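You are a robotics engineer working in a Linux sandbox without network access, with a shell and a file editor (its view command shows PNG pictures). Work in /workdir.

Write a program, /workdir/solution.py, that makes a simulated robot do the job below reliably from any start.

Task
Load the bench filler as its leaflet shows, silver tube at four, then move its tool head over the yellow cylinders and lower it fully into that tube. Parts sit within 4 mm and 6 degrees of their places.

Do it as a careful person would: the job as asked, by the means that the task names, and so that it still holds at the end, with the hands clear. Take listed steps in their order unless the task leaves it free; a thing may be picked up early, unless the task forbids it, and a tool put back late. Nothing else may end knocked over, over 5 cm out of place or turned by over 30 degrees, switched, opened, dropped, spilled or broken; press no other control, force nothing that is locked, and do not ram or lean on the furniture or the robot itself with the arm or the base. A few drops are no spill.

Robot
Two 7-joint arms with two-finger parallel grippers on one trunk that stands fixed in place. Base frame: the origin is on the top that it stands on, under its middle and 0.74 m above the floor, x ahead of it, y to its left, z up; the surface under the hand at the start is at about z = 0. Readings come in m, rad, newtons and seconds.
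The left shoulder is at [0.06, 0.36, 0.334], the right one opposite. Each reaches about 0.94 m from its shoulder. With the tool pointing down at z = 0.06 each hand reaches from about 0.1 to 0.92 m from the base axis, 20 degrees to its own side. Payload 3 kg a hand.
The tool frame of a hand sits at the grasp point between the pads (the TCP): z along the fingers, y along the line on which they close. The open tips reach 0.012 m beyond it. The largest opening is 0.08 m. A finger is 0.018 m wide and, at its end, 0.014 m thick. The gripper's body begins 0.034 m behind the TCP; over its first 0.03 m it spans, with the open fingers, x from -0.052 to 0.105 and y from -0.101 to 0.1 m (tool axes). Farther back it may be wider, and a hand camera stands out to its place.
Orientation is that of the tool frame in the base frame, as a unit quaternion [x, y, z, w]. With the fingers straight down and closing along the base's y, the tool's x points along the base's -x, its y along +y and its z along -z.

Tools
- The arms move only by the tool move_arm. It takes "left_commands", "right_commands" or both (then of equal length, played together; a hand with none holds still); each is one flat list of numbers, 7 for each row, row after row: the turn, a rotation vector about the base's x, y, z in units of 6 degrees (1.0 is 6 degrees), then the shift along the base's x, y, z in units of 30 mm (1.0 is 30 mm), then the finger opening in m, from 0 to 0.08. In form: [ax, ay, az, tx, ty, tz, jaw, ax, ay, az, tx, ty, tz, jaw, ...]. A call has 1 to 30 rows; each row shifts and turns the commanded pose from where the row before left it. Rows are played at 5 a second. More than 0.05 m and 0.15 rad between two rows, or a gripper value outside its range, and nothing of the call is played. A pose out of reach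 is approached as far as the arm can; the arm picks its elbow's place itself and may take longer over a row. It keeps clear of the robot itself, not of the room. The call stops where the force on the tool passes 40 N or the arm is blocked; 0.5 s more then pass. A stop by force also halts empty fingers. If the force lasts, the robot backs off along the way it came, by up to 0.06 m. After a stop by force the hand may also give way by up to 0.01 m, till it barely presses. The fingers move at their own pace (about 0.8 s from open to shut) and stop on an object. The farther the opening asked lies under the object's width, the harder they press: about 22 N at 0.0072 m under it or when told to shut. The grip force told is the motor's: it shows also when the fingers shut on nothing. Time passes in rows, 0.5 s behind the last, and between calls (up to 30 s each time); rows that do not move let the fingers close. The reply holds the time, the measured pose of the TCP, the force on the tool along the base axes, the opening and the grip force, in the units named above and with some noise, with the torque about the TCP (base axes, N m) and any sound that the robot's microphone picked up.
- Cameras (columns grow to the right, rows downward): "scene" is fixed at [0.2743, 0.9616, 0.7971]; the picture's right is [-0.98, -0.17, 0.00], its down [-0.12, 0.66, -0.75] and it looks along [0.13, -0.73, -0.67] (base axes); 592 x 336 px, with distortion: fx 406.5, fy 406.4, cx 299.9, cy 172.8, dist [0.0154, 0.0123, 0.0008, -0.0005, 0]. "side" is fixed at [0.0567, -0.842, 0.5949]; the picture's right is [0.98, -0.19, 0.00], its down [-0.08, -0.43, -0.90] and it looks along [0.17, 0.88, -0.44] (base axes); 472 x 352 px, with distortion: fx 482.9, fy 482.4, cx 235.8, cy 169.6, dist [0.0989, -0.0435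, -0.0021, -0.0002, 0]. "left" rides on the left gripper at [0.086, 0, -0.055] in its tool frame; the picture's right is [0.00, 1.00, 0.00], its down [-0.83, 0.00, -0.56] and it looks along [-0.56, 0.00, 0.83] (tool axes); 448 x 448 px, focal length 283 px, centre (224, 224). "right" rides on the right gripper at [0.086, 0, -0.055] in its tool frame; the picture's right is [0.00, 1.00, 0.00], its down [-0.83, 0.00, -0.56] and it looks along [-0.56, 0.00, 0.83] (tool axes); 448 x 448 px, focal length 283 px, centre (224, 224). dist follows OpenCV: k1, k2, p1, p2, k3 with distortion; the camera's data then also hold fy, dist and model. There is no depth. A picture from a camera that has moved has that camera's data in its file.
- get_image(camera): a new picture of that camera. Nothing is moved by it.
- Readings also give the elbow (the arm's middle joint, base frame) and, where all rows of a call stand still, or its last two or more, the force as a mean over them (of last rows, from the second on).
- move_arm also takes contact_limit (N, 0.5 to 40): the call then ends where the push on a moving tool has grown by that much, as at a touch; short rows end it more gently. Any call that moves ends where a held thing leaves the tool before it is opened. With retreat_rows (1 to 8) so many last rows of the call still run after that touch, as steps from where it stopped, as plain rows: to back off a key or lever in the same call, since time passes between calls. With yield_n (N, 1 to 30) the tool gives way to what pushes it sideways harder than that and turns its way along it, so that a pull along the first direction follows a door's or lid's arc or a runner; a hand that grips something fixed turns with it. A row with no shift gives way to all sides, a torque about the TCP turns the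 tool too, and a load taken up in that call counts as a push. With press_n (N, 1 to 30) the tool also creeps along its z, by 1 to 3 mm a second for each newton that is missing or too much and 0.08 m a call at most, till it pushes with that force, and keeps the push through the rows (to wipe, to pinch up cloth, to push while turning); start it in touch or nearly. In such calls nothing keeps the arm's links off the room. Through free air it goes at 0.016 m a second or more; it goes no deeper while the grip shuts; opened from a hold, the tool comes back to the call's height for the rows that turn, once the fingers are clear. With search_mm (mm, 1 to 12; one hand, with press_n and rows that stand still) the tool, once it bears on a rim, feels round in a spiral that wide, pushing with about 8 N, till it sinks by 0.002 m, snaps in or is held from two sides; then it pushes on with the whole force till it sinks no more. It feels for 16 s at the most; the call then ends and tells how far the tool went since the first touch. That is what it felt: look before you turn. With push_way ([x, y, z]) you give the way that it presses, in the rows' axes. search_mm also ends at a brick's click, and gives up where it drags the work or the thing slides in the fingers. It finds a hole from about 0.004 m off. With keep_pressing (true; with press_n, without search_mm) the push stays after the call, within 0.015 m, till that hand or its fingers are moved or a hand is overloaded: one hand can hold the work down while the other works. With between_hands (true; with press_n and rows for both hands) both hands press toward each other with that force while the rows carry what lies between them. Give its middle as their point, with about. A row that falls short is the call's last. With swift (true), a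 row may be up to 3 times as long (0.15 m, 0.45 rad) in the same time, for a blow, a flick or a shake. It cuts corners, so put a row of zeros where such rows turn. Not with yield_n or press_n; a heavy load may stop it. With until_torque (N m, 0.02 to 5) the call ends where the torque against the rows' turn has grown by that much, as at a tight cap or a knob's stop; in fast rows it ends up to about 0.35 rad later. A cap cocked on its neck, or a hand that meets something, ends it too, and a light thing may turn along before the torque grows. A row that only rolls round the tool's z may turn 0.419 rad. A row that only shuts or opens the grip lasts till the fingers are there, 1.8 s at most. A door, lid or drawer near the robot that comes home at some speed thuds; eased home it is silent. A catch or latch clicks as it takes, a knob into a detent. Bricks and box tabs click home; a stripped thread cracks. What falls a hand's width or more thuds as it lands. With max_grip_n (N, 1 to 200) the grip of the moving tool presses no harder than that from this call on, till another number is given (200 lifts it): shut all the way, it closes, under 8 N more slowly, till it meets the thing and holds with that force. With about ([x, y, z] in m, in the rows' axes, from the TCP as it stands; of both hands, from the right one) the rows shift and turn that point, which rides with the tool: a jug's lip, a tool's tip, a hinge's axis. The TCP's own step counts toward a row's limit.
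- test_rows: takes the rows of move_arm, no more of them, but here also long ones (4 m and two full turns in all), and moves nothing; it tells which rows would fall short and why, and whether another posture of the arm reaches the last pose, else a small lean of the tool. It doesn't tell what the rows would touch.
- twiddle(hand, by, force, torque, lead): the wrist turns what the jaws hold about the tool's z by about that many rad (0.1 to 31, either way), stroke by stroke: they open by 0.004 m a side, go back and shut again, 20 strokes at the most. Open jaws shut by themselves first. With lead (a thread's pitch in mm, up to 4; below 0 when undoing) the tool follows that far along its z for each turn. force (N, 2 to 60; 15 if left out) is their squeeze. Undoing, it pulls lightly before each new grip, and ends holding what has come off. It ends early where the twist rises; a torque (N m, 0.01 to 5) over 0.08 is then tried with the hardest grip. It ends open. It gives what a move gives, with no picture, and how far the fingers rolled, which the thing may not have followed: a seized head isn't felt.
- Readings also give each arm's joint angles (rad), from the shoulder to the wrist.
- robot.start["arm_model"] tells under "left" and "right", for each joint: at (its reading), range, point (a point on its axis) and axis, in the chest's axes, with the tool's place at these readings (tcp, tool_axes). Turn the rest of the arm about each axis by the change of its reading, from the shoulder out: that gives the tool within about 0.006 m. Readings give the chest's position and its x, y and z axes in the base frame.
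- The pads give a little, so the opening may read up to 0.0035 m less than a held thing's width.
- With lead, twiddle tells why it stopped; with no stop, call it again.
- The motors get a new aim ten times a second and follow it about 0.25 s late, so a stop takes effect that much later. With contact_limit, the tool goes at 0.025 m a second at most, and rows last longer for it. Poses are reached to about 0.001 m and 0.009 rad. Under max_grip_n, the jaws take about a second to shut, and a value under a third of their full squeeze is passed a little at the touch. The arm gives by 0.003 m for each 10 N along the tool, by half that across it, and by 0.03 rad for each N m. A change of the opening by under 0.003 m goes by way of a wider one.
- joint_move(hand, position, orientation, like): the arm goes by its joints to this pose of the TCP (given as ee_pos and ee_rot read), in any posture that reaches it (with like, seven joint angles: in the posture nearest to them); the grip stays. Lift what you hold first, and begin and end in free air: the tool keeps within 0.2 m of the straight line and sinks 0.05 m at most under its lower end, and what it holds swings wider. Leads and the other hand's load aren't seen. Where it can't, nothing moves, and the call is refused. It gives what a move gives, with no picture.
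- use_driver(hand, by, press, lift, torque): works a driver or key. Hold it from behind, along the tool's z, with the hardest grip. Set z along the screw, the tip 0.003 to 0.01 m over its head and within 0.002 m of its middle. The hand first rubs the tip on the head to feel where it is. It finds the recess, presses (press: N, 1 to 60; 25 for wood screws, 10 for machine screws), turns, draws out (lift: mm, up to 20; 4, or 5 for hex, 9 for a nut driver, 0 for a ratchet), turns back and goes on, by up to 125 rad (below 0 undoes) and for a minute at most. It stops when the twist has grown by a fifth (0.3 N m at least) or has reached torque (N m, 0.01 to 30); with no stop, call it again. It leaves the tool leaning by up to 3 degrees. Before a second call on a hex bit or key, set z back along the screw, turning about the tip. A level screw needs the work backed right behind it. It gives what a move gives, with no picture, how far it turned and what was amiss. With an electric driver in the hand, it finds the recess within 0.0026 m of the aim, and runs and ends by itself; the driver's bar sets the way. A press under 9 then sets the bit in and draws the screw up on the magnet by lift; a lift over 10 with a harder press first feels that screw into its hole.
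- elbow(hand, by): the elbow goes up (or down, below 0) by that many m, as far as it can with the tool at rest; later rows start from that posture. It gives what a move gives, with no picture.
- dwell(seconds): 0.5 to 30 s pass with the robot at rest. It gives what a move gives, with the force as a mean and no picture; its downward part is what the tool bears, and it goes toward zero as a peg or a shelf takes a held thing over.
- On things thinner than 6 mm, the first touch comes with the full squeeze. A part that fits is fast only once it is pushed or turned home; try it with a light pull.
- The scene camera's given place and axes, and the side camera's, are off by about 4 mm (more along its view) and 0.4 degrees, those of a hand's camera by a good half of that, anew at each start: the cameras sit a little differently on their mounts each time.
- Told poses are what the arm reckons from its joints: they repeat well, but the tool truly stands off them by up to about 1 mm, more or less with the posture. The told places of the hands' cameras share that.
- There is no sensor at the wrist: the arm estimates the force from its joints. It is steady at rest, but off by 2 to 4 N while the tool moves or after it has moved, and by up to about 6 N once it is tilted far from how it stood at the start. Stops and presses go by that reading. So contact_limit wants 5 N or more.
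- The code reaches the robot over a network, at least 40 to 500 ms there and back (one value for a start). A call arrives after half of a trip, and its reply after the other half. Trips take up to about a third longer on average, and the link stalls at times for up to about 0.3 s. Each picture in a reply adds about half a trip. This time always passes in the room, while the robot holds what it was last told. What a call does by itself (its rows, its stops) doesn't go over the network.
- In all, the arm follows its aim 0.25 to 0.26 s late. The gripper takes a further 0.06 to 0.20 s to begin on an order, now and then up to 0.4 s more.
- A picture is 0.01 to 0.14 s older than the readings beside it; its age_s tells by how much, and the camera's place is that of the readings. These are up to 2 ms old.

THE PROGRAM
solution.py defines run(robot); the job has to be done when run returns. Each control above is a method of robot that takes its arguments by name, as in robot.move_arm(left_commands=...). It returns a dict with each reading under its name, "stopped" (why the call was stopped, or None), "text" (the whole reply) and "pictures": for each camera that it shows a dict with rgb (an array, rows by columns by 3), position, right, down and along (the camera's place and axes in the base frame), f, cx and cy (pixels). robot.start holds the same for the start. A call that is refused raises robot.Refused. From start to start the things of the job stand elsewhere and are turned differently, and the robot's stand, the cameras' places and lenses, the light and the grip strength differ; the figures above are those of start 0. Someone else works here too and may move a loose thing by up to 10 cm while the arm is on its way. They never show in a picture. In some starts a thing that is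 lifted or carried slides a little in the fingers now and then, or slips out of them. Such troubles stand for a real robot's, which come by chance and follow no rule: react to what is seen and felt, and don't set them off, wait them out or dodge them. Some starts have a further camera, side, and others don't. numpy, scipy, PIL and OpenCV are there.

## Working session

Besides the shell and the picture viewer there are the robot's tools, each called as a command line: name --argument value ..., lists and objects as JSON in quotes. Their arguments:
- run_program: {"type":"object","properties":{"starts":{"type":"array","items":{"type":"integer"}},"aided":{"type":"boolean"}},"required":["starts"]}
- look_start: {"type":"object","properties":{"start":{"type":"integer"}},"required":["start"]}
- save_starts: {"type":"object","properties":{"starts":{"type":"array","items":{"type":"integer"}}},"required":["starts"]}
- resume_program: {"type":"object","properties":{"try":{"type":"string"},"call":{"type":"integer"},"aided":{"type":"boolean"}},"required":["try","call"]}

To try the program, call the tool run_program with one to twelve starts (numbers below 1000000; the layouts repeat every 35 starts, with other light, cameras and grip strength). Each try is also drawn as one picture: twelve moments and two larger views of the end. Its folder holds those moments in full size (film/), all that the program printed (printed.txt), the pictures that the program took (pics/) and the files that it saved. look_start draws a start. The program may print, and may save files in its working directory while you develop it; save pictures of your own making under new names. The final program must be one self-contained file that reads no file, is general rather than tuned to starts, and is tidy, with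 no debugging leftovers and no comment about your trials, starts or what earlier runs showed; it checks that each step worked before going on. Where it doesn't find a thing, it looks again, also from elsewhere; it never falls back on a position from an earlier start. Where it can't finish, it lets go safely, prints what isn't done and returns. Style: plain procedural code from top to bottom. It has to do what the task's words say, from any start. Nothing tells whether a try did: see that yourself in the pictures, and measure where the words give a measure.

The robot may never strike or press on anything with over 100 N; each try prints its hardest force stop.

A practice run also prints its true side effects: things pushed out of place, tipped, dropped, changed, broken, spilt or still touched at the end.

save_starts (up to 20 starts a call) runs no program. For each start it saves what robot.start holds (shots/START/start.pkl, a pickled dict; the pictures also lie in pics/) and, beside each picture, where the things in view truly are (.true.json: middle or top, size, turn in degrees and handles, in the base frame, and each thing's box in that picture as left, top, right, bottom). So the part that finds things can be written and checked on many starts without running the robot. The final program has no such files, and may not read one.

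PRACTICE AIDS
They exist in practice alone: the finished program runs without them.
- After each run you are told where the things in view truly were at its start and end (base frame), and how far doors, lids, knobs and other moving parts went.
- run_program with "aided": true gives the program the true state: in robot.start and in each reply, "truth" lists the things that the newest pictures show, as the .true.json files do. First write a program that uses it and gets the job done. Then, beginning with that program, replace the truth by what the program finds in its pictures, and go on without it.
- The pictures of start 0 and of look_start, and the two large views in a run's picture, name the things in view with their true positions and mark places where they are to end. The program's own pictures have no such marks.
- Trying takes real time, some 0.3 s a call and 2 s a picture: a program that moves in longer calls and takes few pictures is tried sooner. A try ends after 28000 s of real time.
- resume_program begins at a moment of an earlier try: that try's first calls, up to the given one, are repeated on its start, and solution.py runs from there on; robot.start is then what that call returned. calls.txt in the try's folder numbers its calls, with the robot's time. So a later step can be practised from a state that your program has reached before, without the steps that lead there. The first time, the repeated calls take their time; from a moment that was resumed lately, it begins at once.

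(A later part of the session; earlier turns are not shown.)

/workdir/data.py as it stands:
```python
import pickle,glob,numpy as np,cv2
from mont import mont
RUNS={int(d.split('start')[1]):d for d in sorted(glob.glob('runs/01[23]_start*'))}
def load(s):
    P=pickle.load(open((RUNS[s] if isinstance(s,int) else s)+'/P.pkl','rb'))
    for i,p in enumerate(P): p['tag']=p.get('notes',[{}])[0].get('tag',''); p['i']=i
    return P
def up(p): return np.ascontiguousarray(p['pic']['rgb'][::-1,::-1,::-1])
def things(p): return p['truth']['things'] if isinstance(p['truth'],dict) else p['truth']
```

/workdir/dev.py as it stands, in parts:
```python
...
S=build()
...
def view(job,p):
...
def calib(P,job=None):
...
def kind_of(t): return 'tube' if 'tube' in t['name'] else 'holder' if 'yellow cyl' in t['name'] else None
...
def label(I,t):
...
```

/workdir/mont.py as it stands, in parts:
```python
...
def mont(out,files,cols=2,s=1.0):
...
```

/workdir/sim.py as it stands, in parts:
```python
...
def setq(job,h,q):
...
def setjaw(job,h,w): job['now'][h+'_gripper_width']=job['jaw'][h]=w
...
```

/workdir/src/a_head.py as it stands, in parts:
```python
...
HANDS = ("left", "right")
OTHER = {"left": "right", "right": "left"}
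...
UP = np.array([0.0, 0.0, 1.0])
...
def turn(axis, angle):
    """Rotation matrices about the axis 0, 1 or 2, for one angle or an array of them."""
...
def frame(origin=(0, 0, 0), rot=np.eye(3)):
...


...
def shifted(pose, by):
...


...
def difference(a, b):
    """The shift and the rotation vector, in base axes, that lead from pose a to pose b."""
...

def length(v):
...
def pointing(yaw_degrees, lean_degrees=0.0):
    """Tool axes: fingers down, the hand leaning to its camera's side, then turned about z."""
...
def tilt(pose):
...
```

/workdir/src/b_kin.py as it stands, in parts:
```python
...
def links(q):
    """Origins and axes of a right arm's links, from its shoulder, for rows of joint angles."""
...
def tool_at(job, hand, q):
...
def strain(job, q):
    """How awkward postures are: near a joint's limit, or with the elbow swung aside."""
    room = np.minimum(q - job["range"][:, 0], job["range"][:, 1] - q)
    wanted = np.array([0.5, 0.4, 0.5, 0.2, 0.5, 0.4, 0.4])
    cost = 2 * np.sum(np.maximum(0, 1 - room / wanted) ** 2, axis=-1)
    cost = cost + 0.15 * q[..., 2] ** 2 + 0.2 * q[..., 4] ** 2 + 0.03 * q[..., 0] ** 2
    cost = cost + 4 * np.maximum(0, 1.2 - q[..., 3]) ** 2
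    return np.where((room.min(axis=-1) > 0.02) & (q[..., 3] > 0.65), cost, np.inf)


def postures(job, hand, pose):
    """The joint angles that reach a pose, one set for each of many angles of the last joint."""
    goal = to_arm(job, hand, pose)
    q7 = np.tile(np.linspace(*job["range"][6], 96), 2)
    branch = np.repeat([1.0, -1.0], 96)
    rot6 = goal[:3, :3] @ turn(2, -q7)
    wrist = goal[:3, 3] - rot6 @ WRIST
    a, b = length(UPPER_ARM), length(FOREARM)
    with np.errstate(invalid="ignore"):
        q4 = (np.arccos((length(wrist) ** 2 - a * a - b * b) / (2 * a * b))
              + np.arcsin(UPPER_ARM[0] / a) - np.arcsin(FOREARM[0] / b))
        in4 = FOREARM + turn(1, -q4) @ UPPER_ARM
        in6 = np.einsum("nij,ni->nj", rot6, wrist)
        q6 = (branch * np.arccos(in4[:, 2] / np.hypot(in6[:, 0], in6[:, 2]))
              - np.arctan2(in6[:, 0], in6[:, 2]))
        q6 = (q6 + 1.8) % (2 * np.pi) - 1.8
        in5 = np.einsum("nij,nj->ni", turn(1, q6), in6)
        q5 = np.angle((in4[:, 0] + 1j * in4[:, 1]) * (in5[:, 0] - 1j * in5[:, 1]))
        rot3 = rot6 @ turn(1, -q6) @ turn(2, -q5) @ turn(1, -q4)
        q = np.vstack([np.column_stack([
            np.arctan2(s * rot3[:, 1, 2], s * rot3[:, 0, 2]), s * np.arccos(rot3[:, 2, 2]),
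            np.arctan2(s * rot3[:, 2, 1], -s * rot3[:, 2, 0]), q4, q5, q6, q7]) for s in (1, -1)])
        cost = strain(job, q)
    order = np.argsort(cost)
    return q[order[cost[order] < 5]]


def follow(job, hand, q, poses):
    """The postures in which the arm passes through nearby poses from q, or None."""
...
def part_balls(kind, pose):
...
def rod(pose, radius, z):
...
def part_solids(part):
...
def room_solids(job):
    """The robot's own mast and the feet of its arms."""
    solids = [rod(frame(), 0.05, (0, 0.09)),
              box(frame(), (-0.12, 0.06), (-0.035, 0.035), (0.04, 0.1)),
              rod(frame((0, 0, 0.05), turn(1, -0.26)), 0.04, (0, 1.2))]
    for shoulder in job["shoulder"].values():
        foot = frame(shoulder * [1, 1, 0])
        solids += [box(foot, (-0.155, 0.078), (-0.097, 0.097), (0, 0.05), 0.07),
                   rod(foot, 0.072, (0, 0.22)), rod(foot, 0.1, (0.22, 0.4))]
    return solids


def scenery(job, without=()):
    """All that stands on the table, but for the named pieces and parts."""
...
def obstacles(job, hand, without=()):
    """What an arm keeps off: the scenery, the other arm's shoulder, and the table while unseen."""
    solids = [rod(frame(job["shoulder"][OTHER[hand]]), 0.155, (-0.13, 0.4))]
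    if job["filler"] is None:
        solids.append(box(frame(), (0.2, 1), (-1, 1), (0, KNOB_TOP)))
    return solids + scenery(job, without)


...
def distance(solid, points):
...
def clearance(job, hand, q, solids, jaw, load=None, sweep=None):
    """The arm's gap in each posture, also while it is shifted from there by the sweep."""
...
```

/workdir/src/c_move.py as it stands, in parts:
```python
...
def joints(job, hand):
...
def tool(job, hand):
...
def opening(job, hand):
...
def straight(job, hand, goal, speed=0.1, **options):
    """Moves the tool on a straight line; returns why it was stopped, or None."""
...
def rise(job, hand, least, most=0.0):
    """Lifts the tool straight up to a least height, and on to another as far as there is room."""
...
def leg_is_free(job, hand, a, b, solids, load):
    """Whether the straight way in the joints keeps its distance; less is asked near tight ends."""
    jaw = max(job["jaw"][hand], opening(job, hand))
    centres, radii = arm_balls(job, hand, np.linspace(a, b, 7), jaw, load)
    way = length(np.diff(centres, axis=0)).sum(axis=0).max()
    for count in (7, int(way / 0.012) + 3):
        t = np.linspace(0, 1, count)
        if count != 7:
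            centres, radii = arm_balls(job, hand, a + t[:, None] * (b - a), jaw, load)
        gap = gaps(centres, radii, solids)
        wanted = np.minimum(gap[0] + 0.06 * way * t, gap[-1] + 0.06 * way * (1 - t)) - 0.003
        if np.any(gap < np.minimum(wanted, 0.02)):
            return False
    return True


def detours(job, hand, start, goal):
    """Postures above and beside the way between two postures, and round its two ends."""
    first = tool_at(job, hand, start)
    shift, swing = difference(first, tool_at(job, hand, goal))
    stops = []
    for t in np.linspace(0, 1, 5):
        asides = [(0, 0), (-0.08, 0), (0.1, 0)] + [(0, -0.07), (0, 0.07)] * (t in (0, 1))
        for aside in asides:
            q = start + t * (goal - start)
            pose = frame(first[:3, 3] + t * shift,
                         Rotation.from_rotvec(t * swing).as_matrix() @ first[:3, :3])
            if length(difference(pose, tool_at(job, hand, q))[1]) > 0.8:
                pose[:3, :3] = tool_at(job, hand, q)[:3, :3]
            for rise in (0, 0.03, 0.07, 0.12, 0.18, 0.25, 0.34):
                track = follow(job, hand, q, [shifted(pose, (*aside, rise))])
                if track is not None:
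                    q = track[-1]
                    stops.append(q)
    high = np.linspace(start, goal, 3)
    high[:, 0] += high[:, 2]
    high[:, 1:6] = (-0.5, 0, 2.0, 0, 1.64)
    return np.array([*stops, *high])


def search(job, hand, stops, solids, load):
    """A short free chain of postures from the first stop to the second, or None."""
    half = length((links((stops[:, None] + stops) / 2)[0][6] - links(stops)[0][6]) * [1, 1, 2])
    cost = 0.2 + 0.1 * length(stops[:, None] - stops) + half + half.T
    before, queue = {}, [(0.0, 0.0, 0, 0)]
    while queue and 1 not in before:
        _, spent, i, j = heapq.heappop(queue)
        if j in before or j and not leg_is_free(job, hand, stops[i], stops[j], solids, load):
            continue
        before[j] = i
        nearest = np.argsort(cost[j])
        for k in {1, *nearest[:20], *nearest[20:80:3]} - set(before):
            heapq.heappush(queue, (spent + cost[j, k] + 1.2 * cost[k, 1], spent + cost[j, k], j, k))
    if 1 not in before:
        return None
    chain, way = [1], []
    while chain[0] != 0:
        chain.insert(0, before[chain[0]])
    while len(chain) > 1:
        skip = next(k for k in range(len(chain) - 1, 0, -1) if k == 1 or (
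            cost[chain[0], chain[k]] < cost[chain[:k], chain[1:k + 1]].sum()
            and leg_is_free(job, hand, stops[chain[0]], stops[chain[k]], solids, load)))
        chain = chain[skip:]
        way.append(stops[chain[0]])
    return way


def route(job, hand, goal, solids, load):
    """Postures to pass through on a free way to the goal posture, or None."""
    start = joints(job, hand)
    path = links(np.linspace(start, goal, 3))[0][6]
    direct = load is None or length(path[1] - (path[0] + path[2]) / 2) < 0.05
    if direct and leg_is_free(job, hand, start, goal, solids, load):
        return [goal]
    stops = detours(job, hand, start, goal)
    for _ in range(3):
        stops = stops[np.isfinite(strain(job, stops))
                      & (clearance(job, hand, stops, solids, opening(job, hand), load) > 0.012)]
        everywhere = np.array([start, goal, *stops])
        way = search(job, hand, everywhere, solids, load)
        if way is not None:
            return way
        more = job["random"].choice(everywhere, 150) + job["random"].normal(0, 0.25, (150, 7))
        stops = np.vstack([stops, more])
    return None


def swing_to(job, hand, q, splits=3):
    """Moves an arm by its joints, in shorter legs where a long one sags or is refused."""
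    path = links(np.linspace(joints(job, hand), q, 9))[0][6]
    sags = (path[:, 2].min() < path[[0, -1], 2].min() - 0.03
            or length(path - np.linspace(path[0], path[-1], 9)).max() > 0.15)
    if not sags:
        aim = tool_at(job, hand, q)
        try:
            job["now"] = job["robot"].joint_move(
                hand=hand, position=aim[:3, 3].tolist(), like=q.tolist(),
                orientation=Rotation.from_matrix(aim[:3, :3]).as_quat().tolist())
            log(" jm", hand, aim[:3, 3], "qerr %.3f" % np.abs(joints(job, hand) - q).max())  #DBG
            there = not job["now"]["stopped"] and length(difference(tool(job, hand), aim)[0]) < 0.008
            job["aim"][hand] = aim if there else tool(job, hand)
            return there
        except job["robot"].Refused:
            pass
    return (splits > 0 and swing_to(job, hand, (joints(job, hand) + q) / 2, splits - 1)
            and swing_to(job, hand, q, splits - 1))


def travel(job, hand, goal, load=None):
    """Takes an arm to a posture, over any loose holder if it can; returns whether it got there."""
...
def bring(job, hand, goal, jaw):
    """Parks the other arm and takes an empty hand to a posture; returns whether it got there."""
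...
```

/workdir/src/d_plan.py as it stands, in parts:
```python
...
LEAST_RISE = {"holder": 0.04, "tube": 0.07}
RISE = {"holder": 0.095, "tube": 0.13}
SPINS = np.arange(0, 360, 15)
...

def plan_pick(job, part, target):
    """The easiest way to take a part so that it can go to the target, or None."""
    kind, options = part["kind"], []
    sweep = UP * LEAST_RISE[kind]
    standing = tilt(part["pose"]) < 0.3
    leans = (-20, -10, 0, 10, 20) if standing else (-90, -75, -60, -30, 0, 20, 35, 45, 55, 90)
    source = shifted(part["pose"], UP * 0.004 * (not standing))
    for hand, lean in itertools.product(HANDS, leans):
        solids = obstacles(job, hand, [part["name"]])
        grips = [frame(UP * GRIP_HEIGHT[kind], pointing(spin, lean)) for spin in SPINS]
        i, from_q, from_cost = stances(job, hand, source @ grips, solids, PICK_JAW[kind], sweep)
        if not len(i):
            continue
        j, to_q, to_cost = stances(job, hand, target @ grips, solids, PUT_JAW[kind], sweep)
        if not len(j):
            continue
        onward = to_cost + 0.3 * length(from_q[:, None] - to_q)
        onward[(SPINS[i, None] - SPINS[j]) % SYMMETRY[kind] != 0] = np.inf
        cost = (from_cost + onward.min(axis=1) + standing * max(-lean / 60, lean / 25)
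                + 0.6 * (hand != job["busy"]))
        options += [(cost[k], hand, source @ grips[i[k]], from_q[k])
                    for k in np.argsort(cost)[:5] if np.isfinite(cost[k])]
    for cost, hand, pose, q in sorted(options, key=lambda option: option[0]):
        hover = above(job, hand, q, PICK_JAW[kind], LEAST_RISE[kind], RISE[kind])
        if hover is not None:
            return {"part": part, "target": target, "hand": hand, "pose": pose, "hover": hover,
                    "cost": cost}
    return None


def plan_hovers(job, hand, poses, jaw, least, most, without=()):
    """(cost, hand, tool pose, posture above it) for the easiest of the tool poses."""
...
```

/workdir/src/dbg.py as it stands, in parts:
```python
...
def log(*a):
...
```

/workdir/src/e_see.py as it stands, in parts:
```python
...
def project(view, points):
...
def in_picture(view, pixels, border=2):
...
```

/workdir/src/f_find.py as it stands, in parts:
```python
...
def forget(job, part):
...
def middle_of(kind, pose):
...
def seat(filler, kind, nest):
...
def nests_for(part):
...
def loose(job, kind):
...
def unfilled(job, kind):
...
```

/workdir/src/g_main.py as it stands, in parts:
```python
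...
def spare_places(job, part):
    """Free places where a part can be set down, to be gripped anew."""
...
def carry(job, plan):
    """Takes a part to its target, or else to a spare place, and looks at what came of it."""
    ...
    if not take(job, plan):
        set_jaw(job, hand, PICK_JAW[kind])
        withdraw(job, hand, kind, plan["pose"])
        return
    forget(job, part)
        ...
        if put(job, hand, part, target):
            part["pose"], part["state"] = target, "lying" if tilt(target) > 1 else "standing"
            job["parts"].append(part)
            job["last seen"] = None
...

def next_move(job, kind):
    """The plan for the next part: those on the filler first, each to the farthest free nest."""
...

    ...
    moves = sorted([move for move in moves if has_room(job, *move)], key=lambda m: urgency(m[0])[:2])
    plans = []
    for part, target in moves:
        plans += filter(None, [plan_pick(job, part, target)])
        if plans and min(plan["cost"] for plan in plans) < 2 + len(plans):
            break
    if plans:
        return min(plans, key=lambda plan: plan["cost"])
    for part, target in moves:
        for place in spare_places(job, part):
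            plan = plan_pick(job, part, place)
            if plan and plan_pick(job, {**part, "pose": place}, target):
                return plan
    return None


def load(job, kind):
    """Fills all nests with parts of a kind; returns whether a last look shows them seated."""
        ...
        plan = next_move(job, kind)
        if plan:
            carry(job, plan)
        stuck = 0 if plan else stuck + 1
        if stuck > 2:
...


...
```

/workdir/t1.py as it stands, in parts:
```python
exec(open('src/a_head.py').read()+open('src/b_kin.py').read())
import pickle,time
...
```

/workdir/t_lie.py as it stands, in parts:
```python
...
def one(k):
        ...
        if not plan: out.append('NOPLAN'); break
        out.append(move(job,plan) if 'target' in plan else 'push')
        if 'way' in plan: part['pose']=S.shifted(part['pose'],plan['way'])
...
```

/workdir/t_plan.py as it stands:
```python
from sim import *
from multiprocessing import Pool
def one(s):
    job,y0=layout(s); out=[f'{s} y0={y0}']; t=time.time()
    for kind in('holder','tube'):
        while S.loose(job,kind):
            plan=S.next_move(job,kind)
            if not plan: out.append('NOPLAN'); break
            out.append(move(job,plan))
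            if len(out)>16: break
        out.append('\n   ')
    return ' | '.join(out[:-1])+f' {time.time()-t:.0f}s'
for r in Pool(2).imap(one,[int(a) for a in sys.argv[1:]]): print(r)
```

```bash
cd /workdir && python - <<'E'
s=open('src/b_kin.py').read()
s=s.replace('''                   rod(foot, 0.072, (0, 0.22)), rod(foot, 0.1, (0.22, 0.4))]''','''                   rod(foot, 0.072, (0, 0.22)), rod(foot, 0.1, (0.22, 0.4))]''')
s=s.replace('''    """What an arm keeps off: the scenery, the other arm's shoulder, and the table while unseen."""
    solids = [rod(frame(job["shoulder"][OTHER[hand]]), 0.155, (-0.13, 0.4))]
''','''    """What an arm keeps off: the scenery, a zone round each shoulder, and the table while unseen."""
    solids = [rod(frame(shoulder), 0.108, (-0.29, 0.07)) for shoulder in job["shoulder"].values()]
    solids.append(rod(frame(job["shoulder"][OTHER[hand]]), 0.145, (-0.13, 0.4)))
''')
open('src/b_kin.py','w').write(s)

s=open('src/c_move.py').read()
s=s.replace('''        wanted = np.minimum(gap[0] + 0.06 * way * t, gap[-1] + 0.06 * way * (1 - t)) - 0.003
        if np.any(gap < np.minimum(wanted, 0.02)):
''','''        ends, away = gap[[0, -1], None], way * np.array([t, 1 - t])
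        wanted = np.minimum(np.maximum(ends, 0) + 0.06 * away, ends + 0.3 * away).min(axis=0)
        if np.any(gap < np.minimum(wanted - 0.003, 0.018)):
''')
a=s.index('def detours('); b=s.index('def search(')
s=s[:a]+'''def detours(job, hand, start, goal, scatter):
    """Postures above and round the way between two postures, and some drawn back from the table."""
    random, first = job["random"], tool_at(job, hand, start)
    shift, swing = difference(first, tool_at(job, hand, goal))
    offsets = [(t, UP * height, np.zeros(3)) for t in (0, 0.5, 1) for height in (0.03, 0.07, 0.13, 0.2)]
    offsets += [(np.clip(random.uniform(-0.2, 1.2), 0, 1),
                 scatter * random.normal([0, 0, 0.03], [0.07, 0.05, 0.03]),
                 scatter * random.normal(0, [0.1, 0.1, 0.3])) for _ in range(200)]
    stops = np.linspace(start, goal, 5)
    stops[:, 0] += stops[:, 2]
    stops[:, 1:6] = (-0.5, 0, 2.0, 0, 1.64)
    for t, aside, twist in offsets:
        q = start + t * (goal - start)
        rot = Rotation.from_rotvec(t * swing).as_matrix() @ first[:3, :3]
        if length(difference(frame(rot=rot), tool_at(job, hand, q))[1]) > 0.8:
            rot = tool_at(job, hand, q)[:3, :3]
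        pose = frame(first[:3, 3] + t * shift + aside, Rotation.from_rotvec(twist).as_matrix() @ rot)
        track = follow(job, hand, q, [pose])
        if track is not None:
            stops = np.vstack([stops, track])
    return stops


'''+s[b:]
a=s.index('def route('); b=s.index('def swing_to(')
s=s[:a]+'''def route(job, hand, goal, solids, load):
    """Postures to pass through on a free way to the goal posture, or None."""
    stops = np.array([joints(job, hand), goal])
    path = links(np.linspace(*stops, 3))[0][6]
    direct = load is None or length(path[1] - (path[0] + path[2]) / 2) < 0.05
    if direct and leg_is_free(job, hand, *stops, solids, load):
        return [goal]
    for scatter in (1, 2, 3, 5):
        more = detours(job, hand, stops[0], goal, scatter)
        if scatter > 1:
            near = job["random"].choice(stops, 100) + job["random"].normal(0, 0.3, (100, 7))
            more = np.vstack([more, near])
        gap = clearance(job, hand, more, solids, opening(job, hand), load)
        stops = np.vstack([stops, more[np.isfinite(strain(job, more)) & (gap > 0.012)]])
        way = search(job, hand, stops, solids, load)
        if way is not None:
            return way
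    return None


'''+s[b:]
open('src/c_move.py','w').write(s)

s=open('src/d_plan.py').read()
s=s.replace('RISE = {"holder": 0.095, "tube": 0.13}','RISE = {"holder": 0.05, "tube": 0.1}')
s+='''def plan_push(job, part):
    """The easiest way to push a part with shut fingers to where it can be gripped, or None."""
    def gap(shift):
        return min(np.min(distance(solid, body[:, :3] + shift) - body[:, 3]) for solid in others)

    body, others = part_balls(part["kind"], part["pose"]), scenery(job, [part["name"]])
    middle, options = middle_of(part["kind"], part["pose"]), []
    heading = np.arctan2(part["pose"][1, 2], part["pose"][0, 2])
    for angle in np.radians(range(0, 360, 30)):
        way = turn(2, heading + angle)[:, 0] * PUSH
        if min(gap(way * s) for s in (0.25, 0.5, 0.75, 1)) < min(gap(0), 0) - 0.002:
            continue
        end = shifted(part["pose"], way)
        then = plan_pick(job, {**part, "pose": end}, end)
        room = min(length(middle + way - foot * [1, 1, 0])
                   for foot in (np.zeros(3), *job["shoulder"].values()))
        price = min(then["cost"] / 2 if then else 6, 6) + 30 * max(0, 0.27 - room)
        back = next(middle - way * s for s in np.arange(0, 5, 0.02) if min(
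            distance(solid, middle - way * s) for solid in part_solids(part)) > 0.017)
        poses = [frame(back + UP * up, pointing(np.degrees(heading) + yaw, lean)) @ frame(-UP * 0.005)
                 for up in (0.001, 0.013) for yaw in range(0, 360, 30) for lean in (-30, 0, 25, 40, 55)]
        for hand in HANDS:
            solids = obstacles(job, hand, [part["name"]])
            for cost, _, pose, hover in plan_hovers(job, hand, poses, 0, 0.06, 0.06):
                track = follow(job, hand, hover, [shifted(pose, way * s) for s in (0, 0.5, 1)])
                if track is not None and clearance(job, hand, track, solids, 0).min() > 0.002:
                    options.append({"part": part, "way": way, "hand": hand, "pose": pose,
                                    "hover": hover,
                                    "cost": price + cost / 2 + abs(np.sin(2 * angle))})
                    break
    return min(options, key=lambda option: option["cost"], default=None)


'''
s=s.replace('SPINS =','PUSH = 0.07\nSPINS =')
open('src/d_plan.py','w').write(s)

s=open('src/g_main.py').read()
a=s.index('    plans = []\n    for part, target in moves:'); b=s.index('def load(')
s=s[:a]+'''    plans = []
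    for part, target in moves:
        plans += filter(None, [plan_pick(job, part, target)])
        if plans and cheapest(plans)["cost"] < 2 + len(plans):
            break
    if plans and cheapest(plans)["cost"] < HARD:
        return cheapest(plans)
    for part in loose(job, kind):
        plans += filter(None, [plan_regrip(job, part), plan_push(job, part)])
    return cheapest(plans)


'''+s[b:]
s=s.replace('def next_move(','''def plan_regrip(job, part):
    """The easiest way to set a part down where it can be gripped for its nest, or None."""
    kind, plans = part["kind"], []
    nests = sorted(set(unfilled(job, kind)) & set(nests_for(part)))
    if nests and plan_pick(job, part, part["pose"]):
        for place in spare_places(job, part):
            plan = plan_pick(job, part, place)
            then = plan and plan_pick(job, {**part, "pose": place}, seat(job["filler"], kind, nests[-1]))
            if then:
                plans.append({**plan, "cost": (plan["cost"] + then["cost"]) / 2})
            if plans and cheapest(plans)["cost"] < 2 + len(plans) / 2:
                break
    return cheapest(plans)


def next_move(''')
open('src/g_main.py','w').write(s)
s=open('src/d_plan.py').read()
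s=s.replace('''    return min(options, key=lambda option: option["cost"], default=None)
''','''    return cheapest(options)
''').replace('def plan_pick(','''def cheapest(plans):
    return min(plans, key=lambda plan: plan["cost"], default=None)


def plan_pick(''').replace('PUSH = 0.07\n','PUSH = 0.07\nHARD = 6.0\n')
open('src/d_plan.py','w').write(s)
E
sed -i "s/out.append(move(job,plan) if 'target' in plan else 'push')/out.append(move(job,plan) if 'target' in plan else 'push'); out+=[] if 'target' in plan or reach(job,plan) else ['NOREACH']/" t_lie.py
cat >> sim.py <<'E'
def reach(job,plan):
    h=plan['hand']; setq(job,S.OTHER[h],S.PARKED); job['busy']=h; setjaw(job,h,0)
    def swing(job,hand,q): setq(job,hand,q); return True
    S.swing_to=swing
    return S.travel(job,h,plan['hover'])
E
export OMP_NUM_THREADS=1; time python t_lie.py holder 30 ; time python t_lie.py tube 30
```

```text
Counter({(1, False, False): 16, (1, True, False): 5, (2, False, True): 5, (3, False, True): 2, (2, False, False): 1, (2, True, True): 1}) time [ 2.  9. 15.]
2 0.55 [0.19 0.39] -147 ['NOPLAN']
4 0.5 [0.24 0.43] -151 ['push', 'NOPLAN']
7 0.55 [0.19 0.43] -178 ['NOPLAN']
13 0.55 [0.19 0.39] -150 ['NOPLAN']
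18 0.55 [0.2  0.35] 147 ['NOPLAN']
29 0.55 [0.24 0.23] -85 ['l4.0(-85,-50)>0 r4 n0 z0NOROUTE2']
Counter({(1, False, False): 12, (2, False, True): 4, (3, False, True): 3, (2, False, False): 3, (1, True, False): 3, (4, False, True): 2, (3, True, True): 2, (2, True, True): 1}) time [ 3. 14. 25.]
9 0.45 [0.19 0.34] 100 ['NOPLAN']
10 0.5 [0.17 0.53] -126 ['push', 'l4.1(-126,0)>-120 r10 n0 z0NOROUTE2', 'l2.1(-90,20)>135 r10 n4 z33']
14 0.35 [0.21 0.3 ] 130 ['push', 'NOPLAN']
19 0.45 [0.19 0.41] 101 ['NOPLAN']
24 0.45 [0.22 0.32] 2 ['NOPLAN']
29 0.55 [0.24 0.38] -85 ['push', 'push', 'l3.9(95,0)NOROUTE1>-120 r10 n0 z0NOROUTE2']
real	1m2.936s
user	1m58.466s
sys	0m0.732s

real	1m38.911s
user	3m12.689s
sys	0m0.958s
```

```bash
cd /workdir && cat > t15.py <<'E'
import sys; k=int(sys.argv[2]); 
from t_lie import *
o=S.search
def search(job,hand,stops,solids,load):
    r=o(job,hand,stops,solids,load)
    if r is None:
        g=S.clearance(job,hand,stops[:2],solids,S.opening(job,hand),load)
        print(len(stops),stops[0].round(2),stops[1].round(2),g,[sum(S.leg_is_free(job,hand,stops[e],q,solids,load) for q in stops[2:]) for e in(0,1)])
    return r
S.search=search
print(one(k))
E
python t15.py holder 29; python t15.py tube 10;  python t15.py tube 29
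```

```text
64 [ 1.01  0.19 -0.05  2.71 -0.43  1.09 -0.15] [ 0.64 -0.14 -0.14  2.96 -2.39  0.54 -3.47] [0.025  0.0194] [61, 0]
170 [ 1.01  0.19 -0.05  2.71 -0.43  1.09 -0.15] [ 0.64 -0.14 -0.14  2.96 -2.39  0.54 -3.47] [0.025  0.0194] [152, 0]
271 [ 1.01  0.19 -0.05  2.71 -0.43  1.09 -0.15] [ 0.64 -0.14 -0.14  2.96 -2.39  0.54 -3.47] [0.025  0.0194] [232, 0]
372 [ 1.01  0.19 -0.05  2.71 -0.43  1.09 -0.15] [ 0.64 -0.14 -0.14  2.96 -2.39  0.54 -3.47] [0.025  0.0194] [301, 0]
(29, np.float64(0.55), array([0.2415, 0.2306]), np.float64(-84.52684298260402), ['l4.0(-85,-50)>0 r4 n0 z0NOROUTE2'], 10.259311199188232)
57 [ 0.16  0.12 -1.    2.82 -2.76 -0.28 -0.27] [-0.92  0.55 -0.09  1.97  0.07  2.19 -3.15] [0.0138 0.03  ] [0, 52]
179 [ 0.16  0.12 -1.    2.82 -2.76 -0.28 -0.27] [-0.92  0.55 -0.09  1.97  0.07  2.19 -3.15] [0.0138 0.03  ] [0, 167]
303 [ 0.16  0.12 -1.    2.82 -2.76 -0.28 -0.27] [-0.92  0.55 -0.09  1.97  0.07  2.19 -3.15] [0.0138 0.03  ] [0, 278]
411 [ 0.16  0.12 -1.    2.82 -2.76 -0.28 -0.27] [-0.92  0.55 -0.09  1.97  0.07  2.19 -3.15] [0.0138 0.03  ] [0, 363]
(10, np.float64(0.5), array([0.1698, 0.5335]), np.float64(-126.2584356904727), ['push', 'l4.1(-126,0)>-120 r10 n0 z0NOROUTE2', 'l2.1(-90,20)>135 r10 n4 z33'], 14.728532791137695)
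31 [ 1.94  0.49 -1.78  3.    0.66  0.96 -0.47] [ 0.8   0.49 -1.69  2.94 -2.03 -0.55 -3.42] [0.0078 0.0029] [24, 0]
119 [ 1.94  0.49 -1.78  3.    0.66  0.96 -0.47] [ 0.8   0.49 -1.69  2.94 -2.03 -0.55 -3.42] [0.0078 0.0029] [75, 0]
209 [ 1.94  0.49 -1.78  3.    0.66  0.96 -0.47] [ 0.8   0.49 -1.69  2.94 -2.03 -0.55 -3.42] [0.0078 0.0029] [126, 0]
308 [ 1.94  0.49 -1.78  3.    0.66  0.96 -0.47] [ 0.8   0.49 -1.69  2.94 -2.03 -0.55 -3.42] [0.0078 0.0029] [169, 0]
65 [ 0.8   0.49 -1.69  2.94 -2.03 -0.55 -3.42] [ 1.56  0.3  -0.4   2.39 -0.93  1.76 -0.44] [0.0029 0.03  ] [0, 63]
173 [ 0.8   0.49 -1.69  2.94 -2.03 -0.55 -3.42] [ 1.56  0.3  -0.4   2.39 -0.93  1.76 -0.44] [0.0029 0.03  ] [1, 167]
266 [ 0.8   0.49 -1.69  2.94 -2.03 -0.55 -3.42] [ 1.56  0.3  -0.4   2.39 -0.93  1.76 -0.44] [0.0029 0.03  ] [1, 250]
350 [ 0.8   0.49 -1.69  2.94 -2.03 -0.55 -3.42] [ 1.56  0.3  -0.4   2.39 -0.93  1.76 -0.44] [0.0029 0.03  ] [1, 327]
(29, np.float64(0.55), array([0.2415, 0.3825]), np.float64(-84.52684298260402), ['push', 'push', 'l3.9(95,0)NOROUTE1>-120 r10 n0 z0NOROUTE2'], 20.91299271583557)
```

```bash
cd /workdir && python - <<'E'
s=open('src/c_move.py').read()
a=s.index('def route('); b=s.index('def swing_to(')
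s=s[:a]+'''def wander(job, hand, q, solids, load):
    """Postures that short random moves lead to from a cramped one, the roomier the likelier."""
    found = [q]
    for _ in range(150):
        q = min(job["random"].choice(found, 4), key=lambda q: strain(job, q) - 8 * links(q)[0][6][2])
        step = np.clip(q + job["random"].normal(0, 0.15, 7), *(job["range"] + [0.04, -0.04]).T)
        if (np.isfinite(strain(job, step)) and leg_is_free(job, hand, q, step, solids, load)
                and clearance(job, hand, step, solids, opening(job, hand), load)[0] > 0.008):
            found.append(step)
    return found[1:]


def route(job, hand, goal, solids, load):
    """Postures to pass through on a free way to the goal posture, or None."""
    stops = [joints(job, hand), goal]
    path = links(np.linspace(*stops, 3))[0][6]
    direct = load is None or length(path[1] - (path[0] + path[2]) / 2) < 0.05
    if direct and leg_is_free(job, hand, *stops, solids, load):
        return [goal]
    for scatter in (1, 2, 4):
        more = detours(job, hand, stops[0], goal, scatter)
        gap = clearance(job, hand, more, solids, opening(job, hand), load)
        stops += list(more[np.isfinite(strain(job, more)) & (gap > 0.012)])
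        for end in stops[:2] * (scatter > 1):
            stops += wander(job, hand, end, solids, load)
        way = search(job, hand, np.array(stops), solids, load)
        if way is not None:
            return way
    return None


'''+s[b:]
open('src/c_move.py','w').write(s)
s=open('src/b_kin.py').read()
s=s.replace('cost = 2 * np.sum(np.maximum(0, 1 - room / wanted) ** 2, axis=-1)','cost = 3.5 * np.sum(np.maximum(0, 1 - room / wanted) ** 2, axis=-1)').replace('cost[order] < 5]','cost[order] < 7]')
open('src/b_kin.py','w').write(s)

s=open('src/g_main.py').read()
s=s.replace('def plan_regrip(','''def push(job, plan):
    """Pushes a part a short way with the shut fingers; it then has to be found anew."""
    hand, pose, part = plan["hand"], plan["pose"], plan["part"]
    log("PUSH", part["kind"], hand, "cost %.2f" % plan["cost"], pose[:3, 3], pose[:3, 2].round(2), plan["way"], plan["hover"].round(2))  #DBG
    if not bring(job, hand, plan["hover"], 0):
        return
    for goal in (pose, shifted(pose, plan["way"])):
        straight(job, hand, goal, 0.02, contact_limit=8)
        if length(difference(tool(job, hand), goal)[0]) > 0.005:
            job["trouble"][hand].append(joints(job, hand))
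            break
    back = -0.1 * (tool(job, hand) - pose)[:3, 3] * [1, 1, 0]
    straight(job, hand, shifted(job["aim"][hand], back))
    rise(job, hand, pose[2, 3] + 0.06)
    part["pose"] = shifted(part["pose"], plan["way"])
    forget(job, part)


def plan_regrip(''')
s=s.replace('''        if plan:
            carry(job, plan)
''','''        if plan and "way" in plan:
            push(job, plan)
        elif plan:
            carry(job, plan)
''')
# only spare places once a first target has failed; nests as targets get the socket's state
s=s.replace('''part["pose"], part["state"] = target, "lying" if tilt(target) > 1 else "standing"
''','''part["pose"] = target
            part["state"] = "lying" if tilt(target) > 1 else "standing"
''')
open('src/g_main.py','w').write(s)
E
sed -i 's/HARD = 6.0/HARD = 5.0/' src/d_plan.py
export OMP_NUM_THREADS=1; time python t_lie.py holder 30 ; time python t_lie.py tube 30; python t_plan.py 0 1 3 6 10 20
```

```text
Counter({(1, False, False): 17, (1, True, False): 4, (3, False, True): 3, (2, False, True): 3, (4, False, True): 2, (2, False, False): 1}) time [ 2. 12. 18.]
2 0.55 [0.19 0.39] -147 ['NOPLAN']
7 0.55 [0.19 0.43] -178 ['NOPLAN']
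13 0.55 [0.19 0.39] -150 ['NOPLAN']
18 0.55 [0.2  0.35] 147 ['NOPLAN']
Counter({(1, False, False): 11, (2, False, True): 4, (3, False, True): 4, (2, False, False): 3, (4, False, True): 3, (1, True, False): 3, (3, True, True): 1, (2, True, True): 1}) time [ 4. 16. 27.]
9 0.45 [0.19 0.34] 100 ['NOPLAN']
10 0.5 [0.17 0.53] -126 ['push', 'l4.2(-126,0)>-120 r10 n0 z0NOROUTE2', 'l2.1(-90,20)>135 r10 n4 z33']
14 0.35 [0.21 0.3 ] 130 ['push', 'NOPLAN']
19 0.45 [0.19 0.41] 101 ['NOPLAN']
24 0.45 [0.22 0.32] 2 ['NOPLAN']
0 y0=0.4 | r1.4(77,-20)>-150 r5 n1 z7 | r1.4(143,-20)>-150 r5 n2 z7 | r1.1(122,-20)>-150 r5 n2 z8 | l2.5(-96,10)>30 r5 n1 z7 | l0.8(-163,0)>-150 r5 n1 z7 | 
    | l1.3(-45,0)>-105 r10 n4 z22 | l1.4(60,-20)>15 r10 n3 z32 | l1.6(120,-20)>30 r10 n4 z18 | l0.6(60,-20)>30 r10 n3 z14 | l2.6(-135,20)>135 r10 n3 z30 19s
1 y0=0.45 | r1.5(79,-20)>-150 r5 n1 z7 | r1.2(159,-20)>-150 r5 n2 z7 | r1.3(110,-20)>-150 r5 n1 z7 | l2.2(79,-10)>150 r5 n2 z7 | l0.9(-134,0)>-150 r5 n2 z8 | 
    | l1.7(-45,10)>-60 r10 n3 z45 | l1.4(-30,-10)>-120 r10 n3 z32 | l1.3(120,-20)>45 r10 n3 z14 | l0.7(75,-20)>30 r10 n3 z14 | l1.9(-135,20)>135 r10 n4 z33 19s
3 y0=0.55 | l3.5(126,-20)>-150 r5 n3 z7 | l2.2(-168,-20)>-150 r4 n2 z10 | l2.0(174,-20)>-150 r4 n2 z6 | l1.7(124,-20)>-150 r5 n2 z8 | r3.5(98,20)>30 r5 n2 z7 | 
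    | l2.5(135,-20)>45 r10 n2 z13 | l1.2(135,-20)>30 r10 n3 z20 | l1.1(120,-20)>30 r10 n3 z18 | l0.7(75,-20)>30 r10 n3 z18 | l2.3(-90,20)>135 r10 n4 z20 26s
6 y0=0.35 | r1.5(123,-20)>-150 r5 n1 z7 | r1.4(29,-20)>-150 r5 n2 z7 | r1.2(113,-20)>-150 r5 n3 z9 | l2.6(-137,10)>-30 r5 n1 z7 | l0.8(-173,0)>-150 r5 n1 z7 | 
    | l1.4(45,-10)>-15 r10 n2 z21 | l1.9(45,-20)>15 r10 n3 z19 | l1.7(45,-20)>30 r10 n3 z15 | l0.7(45,-20)>15 r10 n2 z15 | l4.6(-15,10)>105 r10 n2 z45 19s
10 y0=0.5 | l3.5(15,-20)>-150 r5 n2 z9 | r1.8(137,-20)>-150 r5 n1 z7 | r0.9(-142,-20)>-150 r5 n2 z7 | r1.2(98,-20)>-150 r5 n2 z7 | l1.4(4,0)>30 r5 n1 z7 | 
    | l2.0(135,-20)>30 r10 n2 z46 | l0.9(-45,0)>-90 r10 n3 z32 | l1.1(120,-20)>30 r10 n3 z16 | l0.7(60,-20)>15 r10 n3 z14 | l2.1(-90,20)>135 r10 n5 z20 19s
20 y0=0.45 | r1.5(133,-20)>-150 r5 n2 z7 | r1.1(-157,-20)>-150 r5 n2 z9 | r1.3(99,-20)>-150 r5 n1 z7 | r1.4(94,-20)>-150 r5 n2 z9 | l1.3(157,0)>-150 r5 n1 z7 | 
    | l1.7(-45,10)>-60 r10 n3 z45 | l1.4(-30,-10)>-120 r10 n3 z32 | l1.3(120,-20)>45 r10 n3 z14 | l0.7(75,-20)>30 r10 n3 z14 | l1.9(-135,20)>135 r10 n4 z33 18s
real	1m12.054s
user	2m9.271s
sys	0m0.702s

real	1m54.944s
user	3m45.600s
sys	0m1.005s
```

```bash
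cd /workdir && cat > t16.py <<'E'
from dev import *
ims=[]
for s in (3,5,6,10):
    P=load(f'runs/015_start{s}'); job=calib(P); c=[]
    for p in P:
        if p['tag']!='search': continue
        v=view(job,p); n=sum((1+2*('silver' in t['name']))*bool(S.in_picture(v,S.project(v,np.array(t['centre'])),40)) for t in things(p) if kind_of(t)=='tube' and abs(t['centre'][2]-.063)>.002)
        c.append((n,p['i']))
    for n,i in sorted(c)[::-1][:3]: ims.append(label(up(P[i]),f'{s} {i}'))
mont('v/a.png',ims,4,0.9)
E
python t16.py
```

```text
(no output)
```

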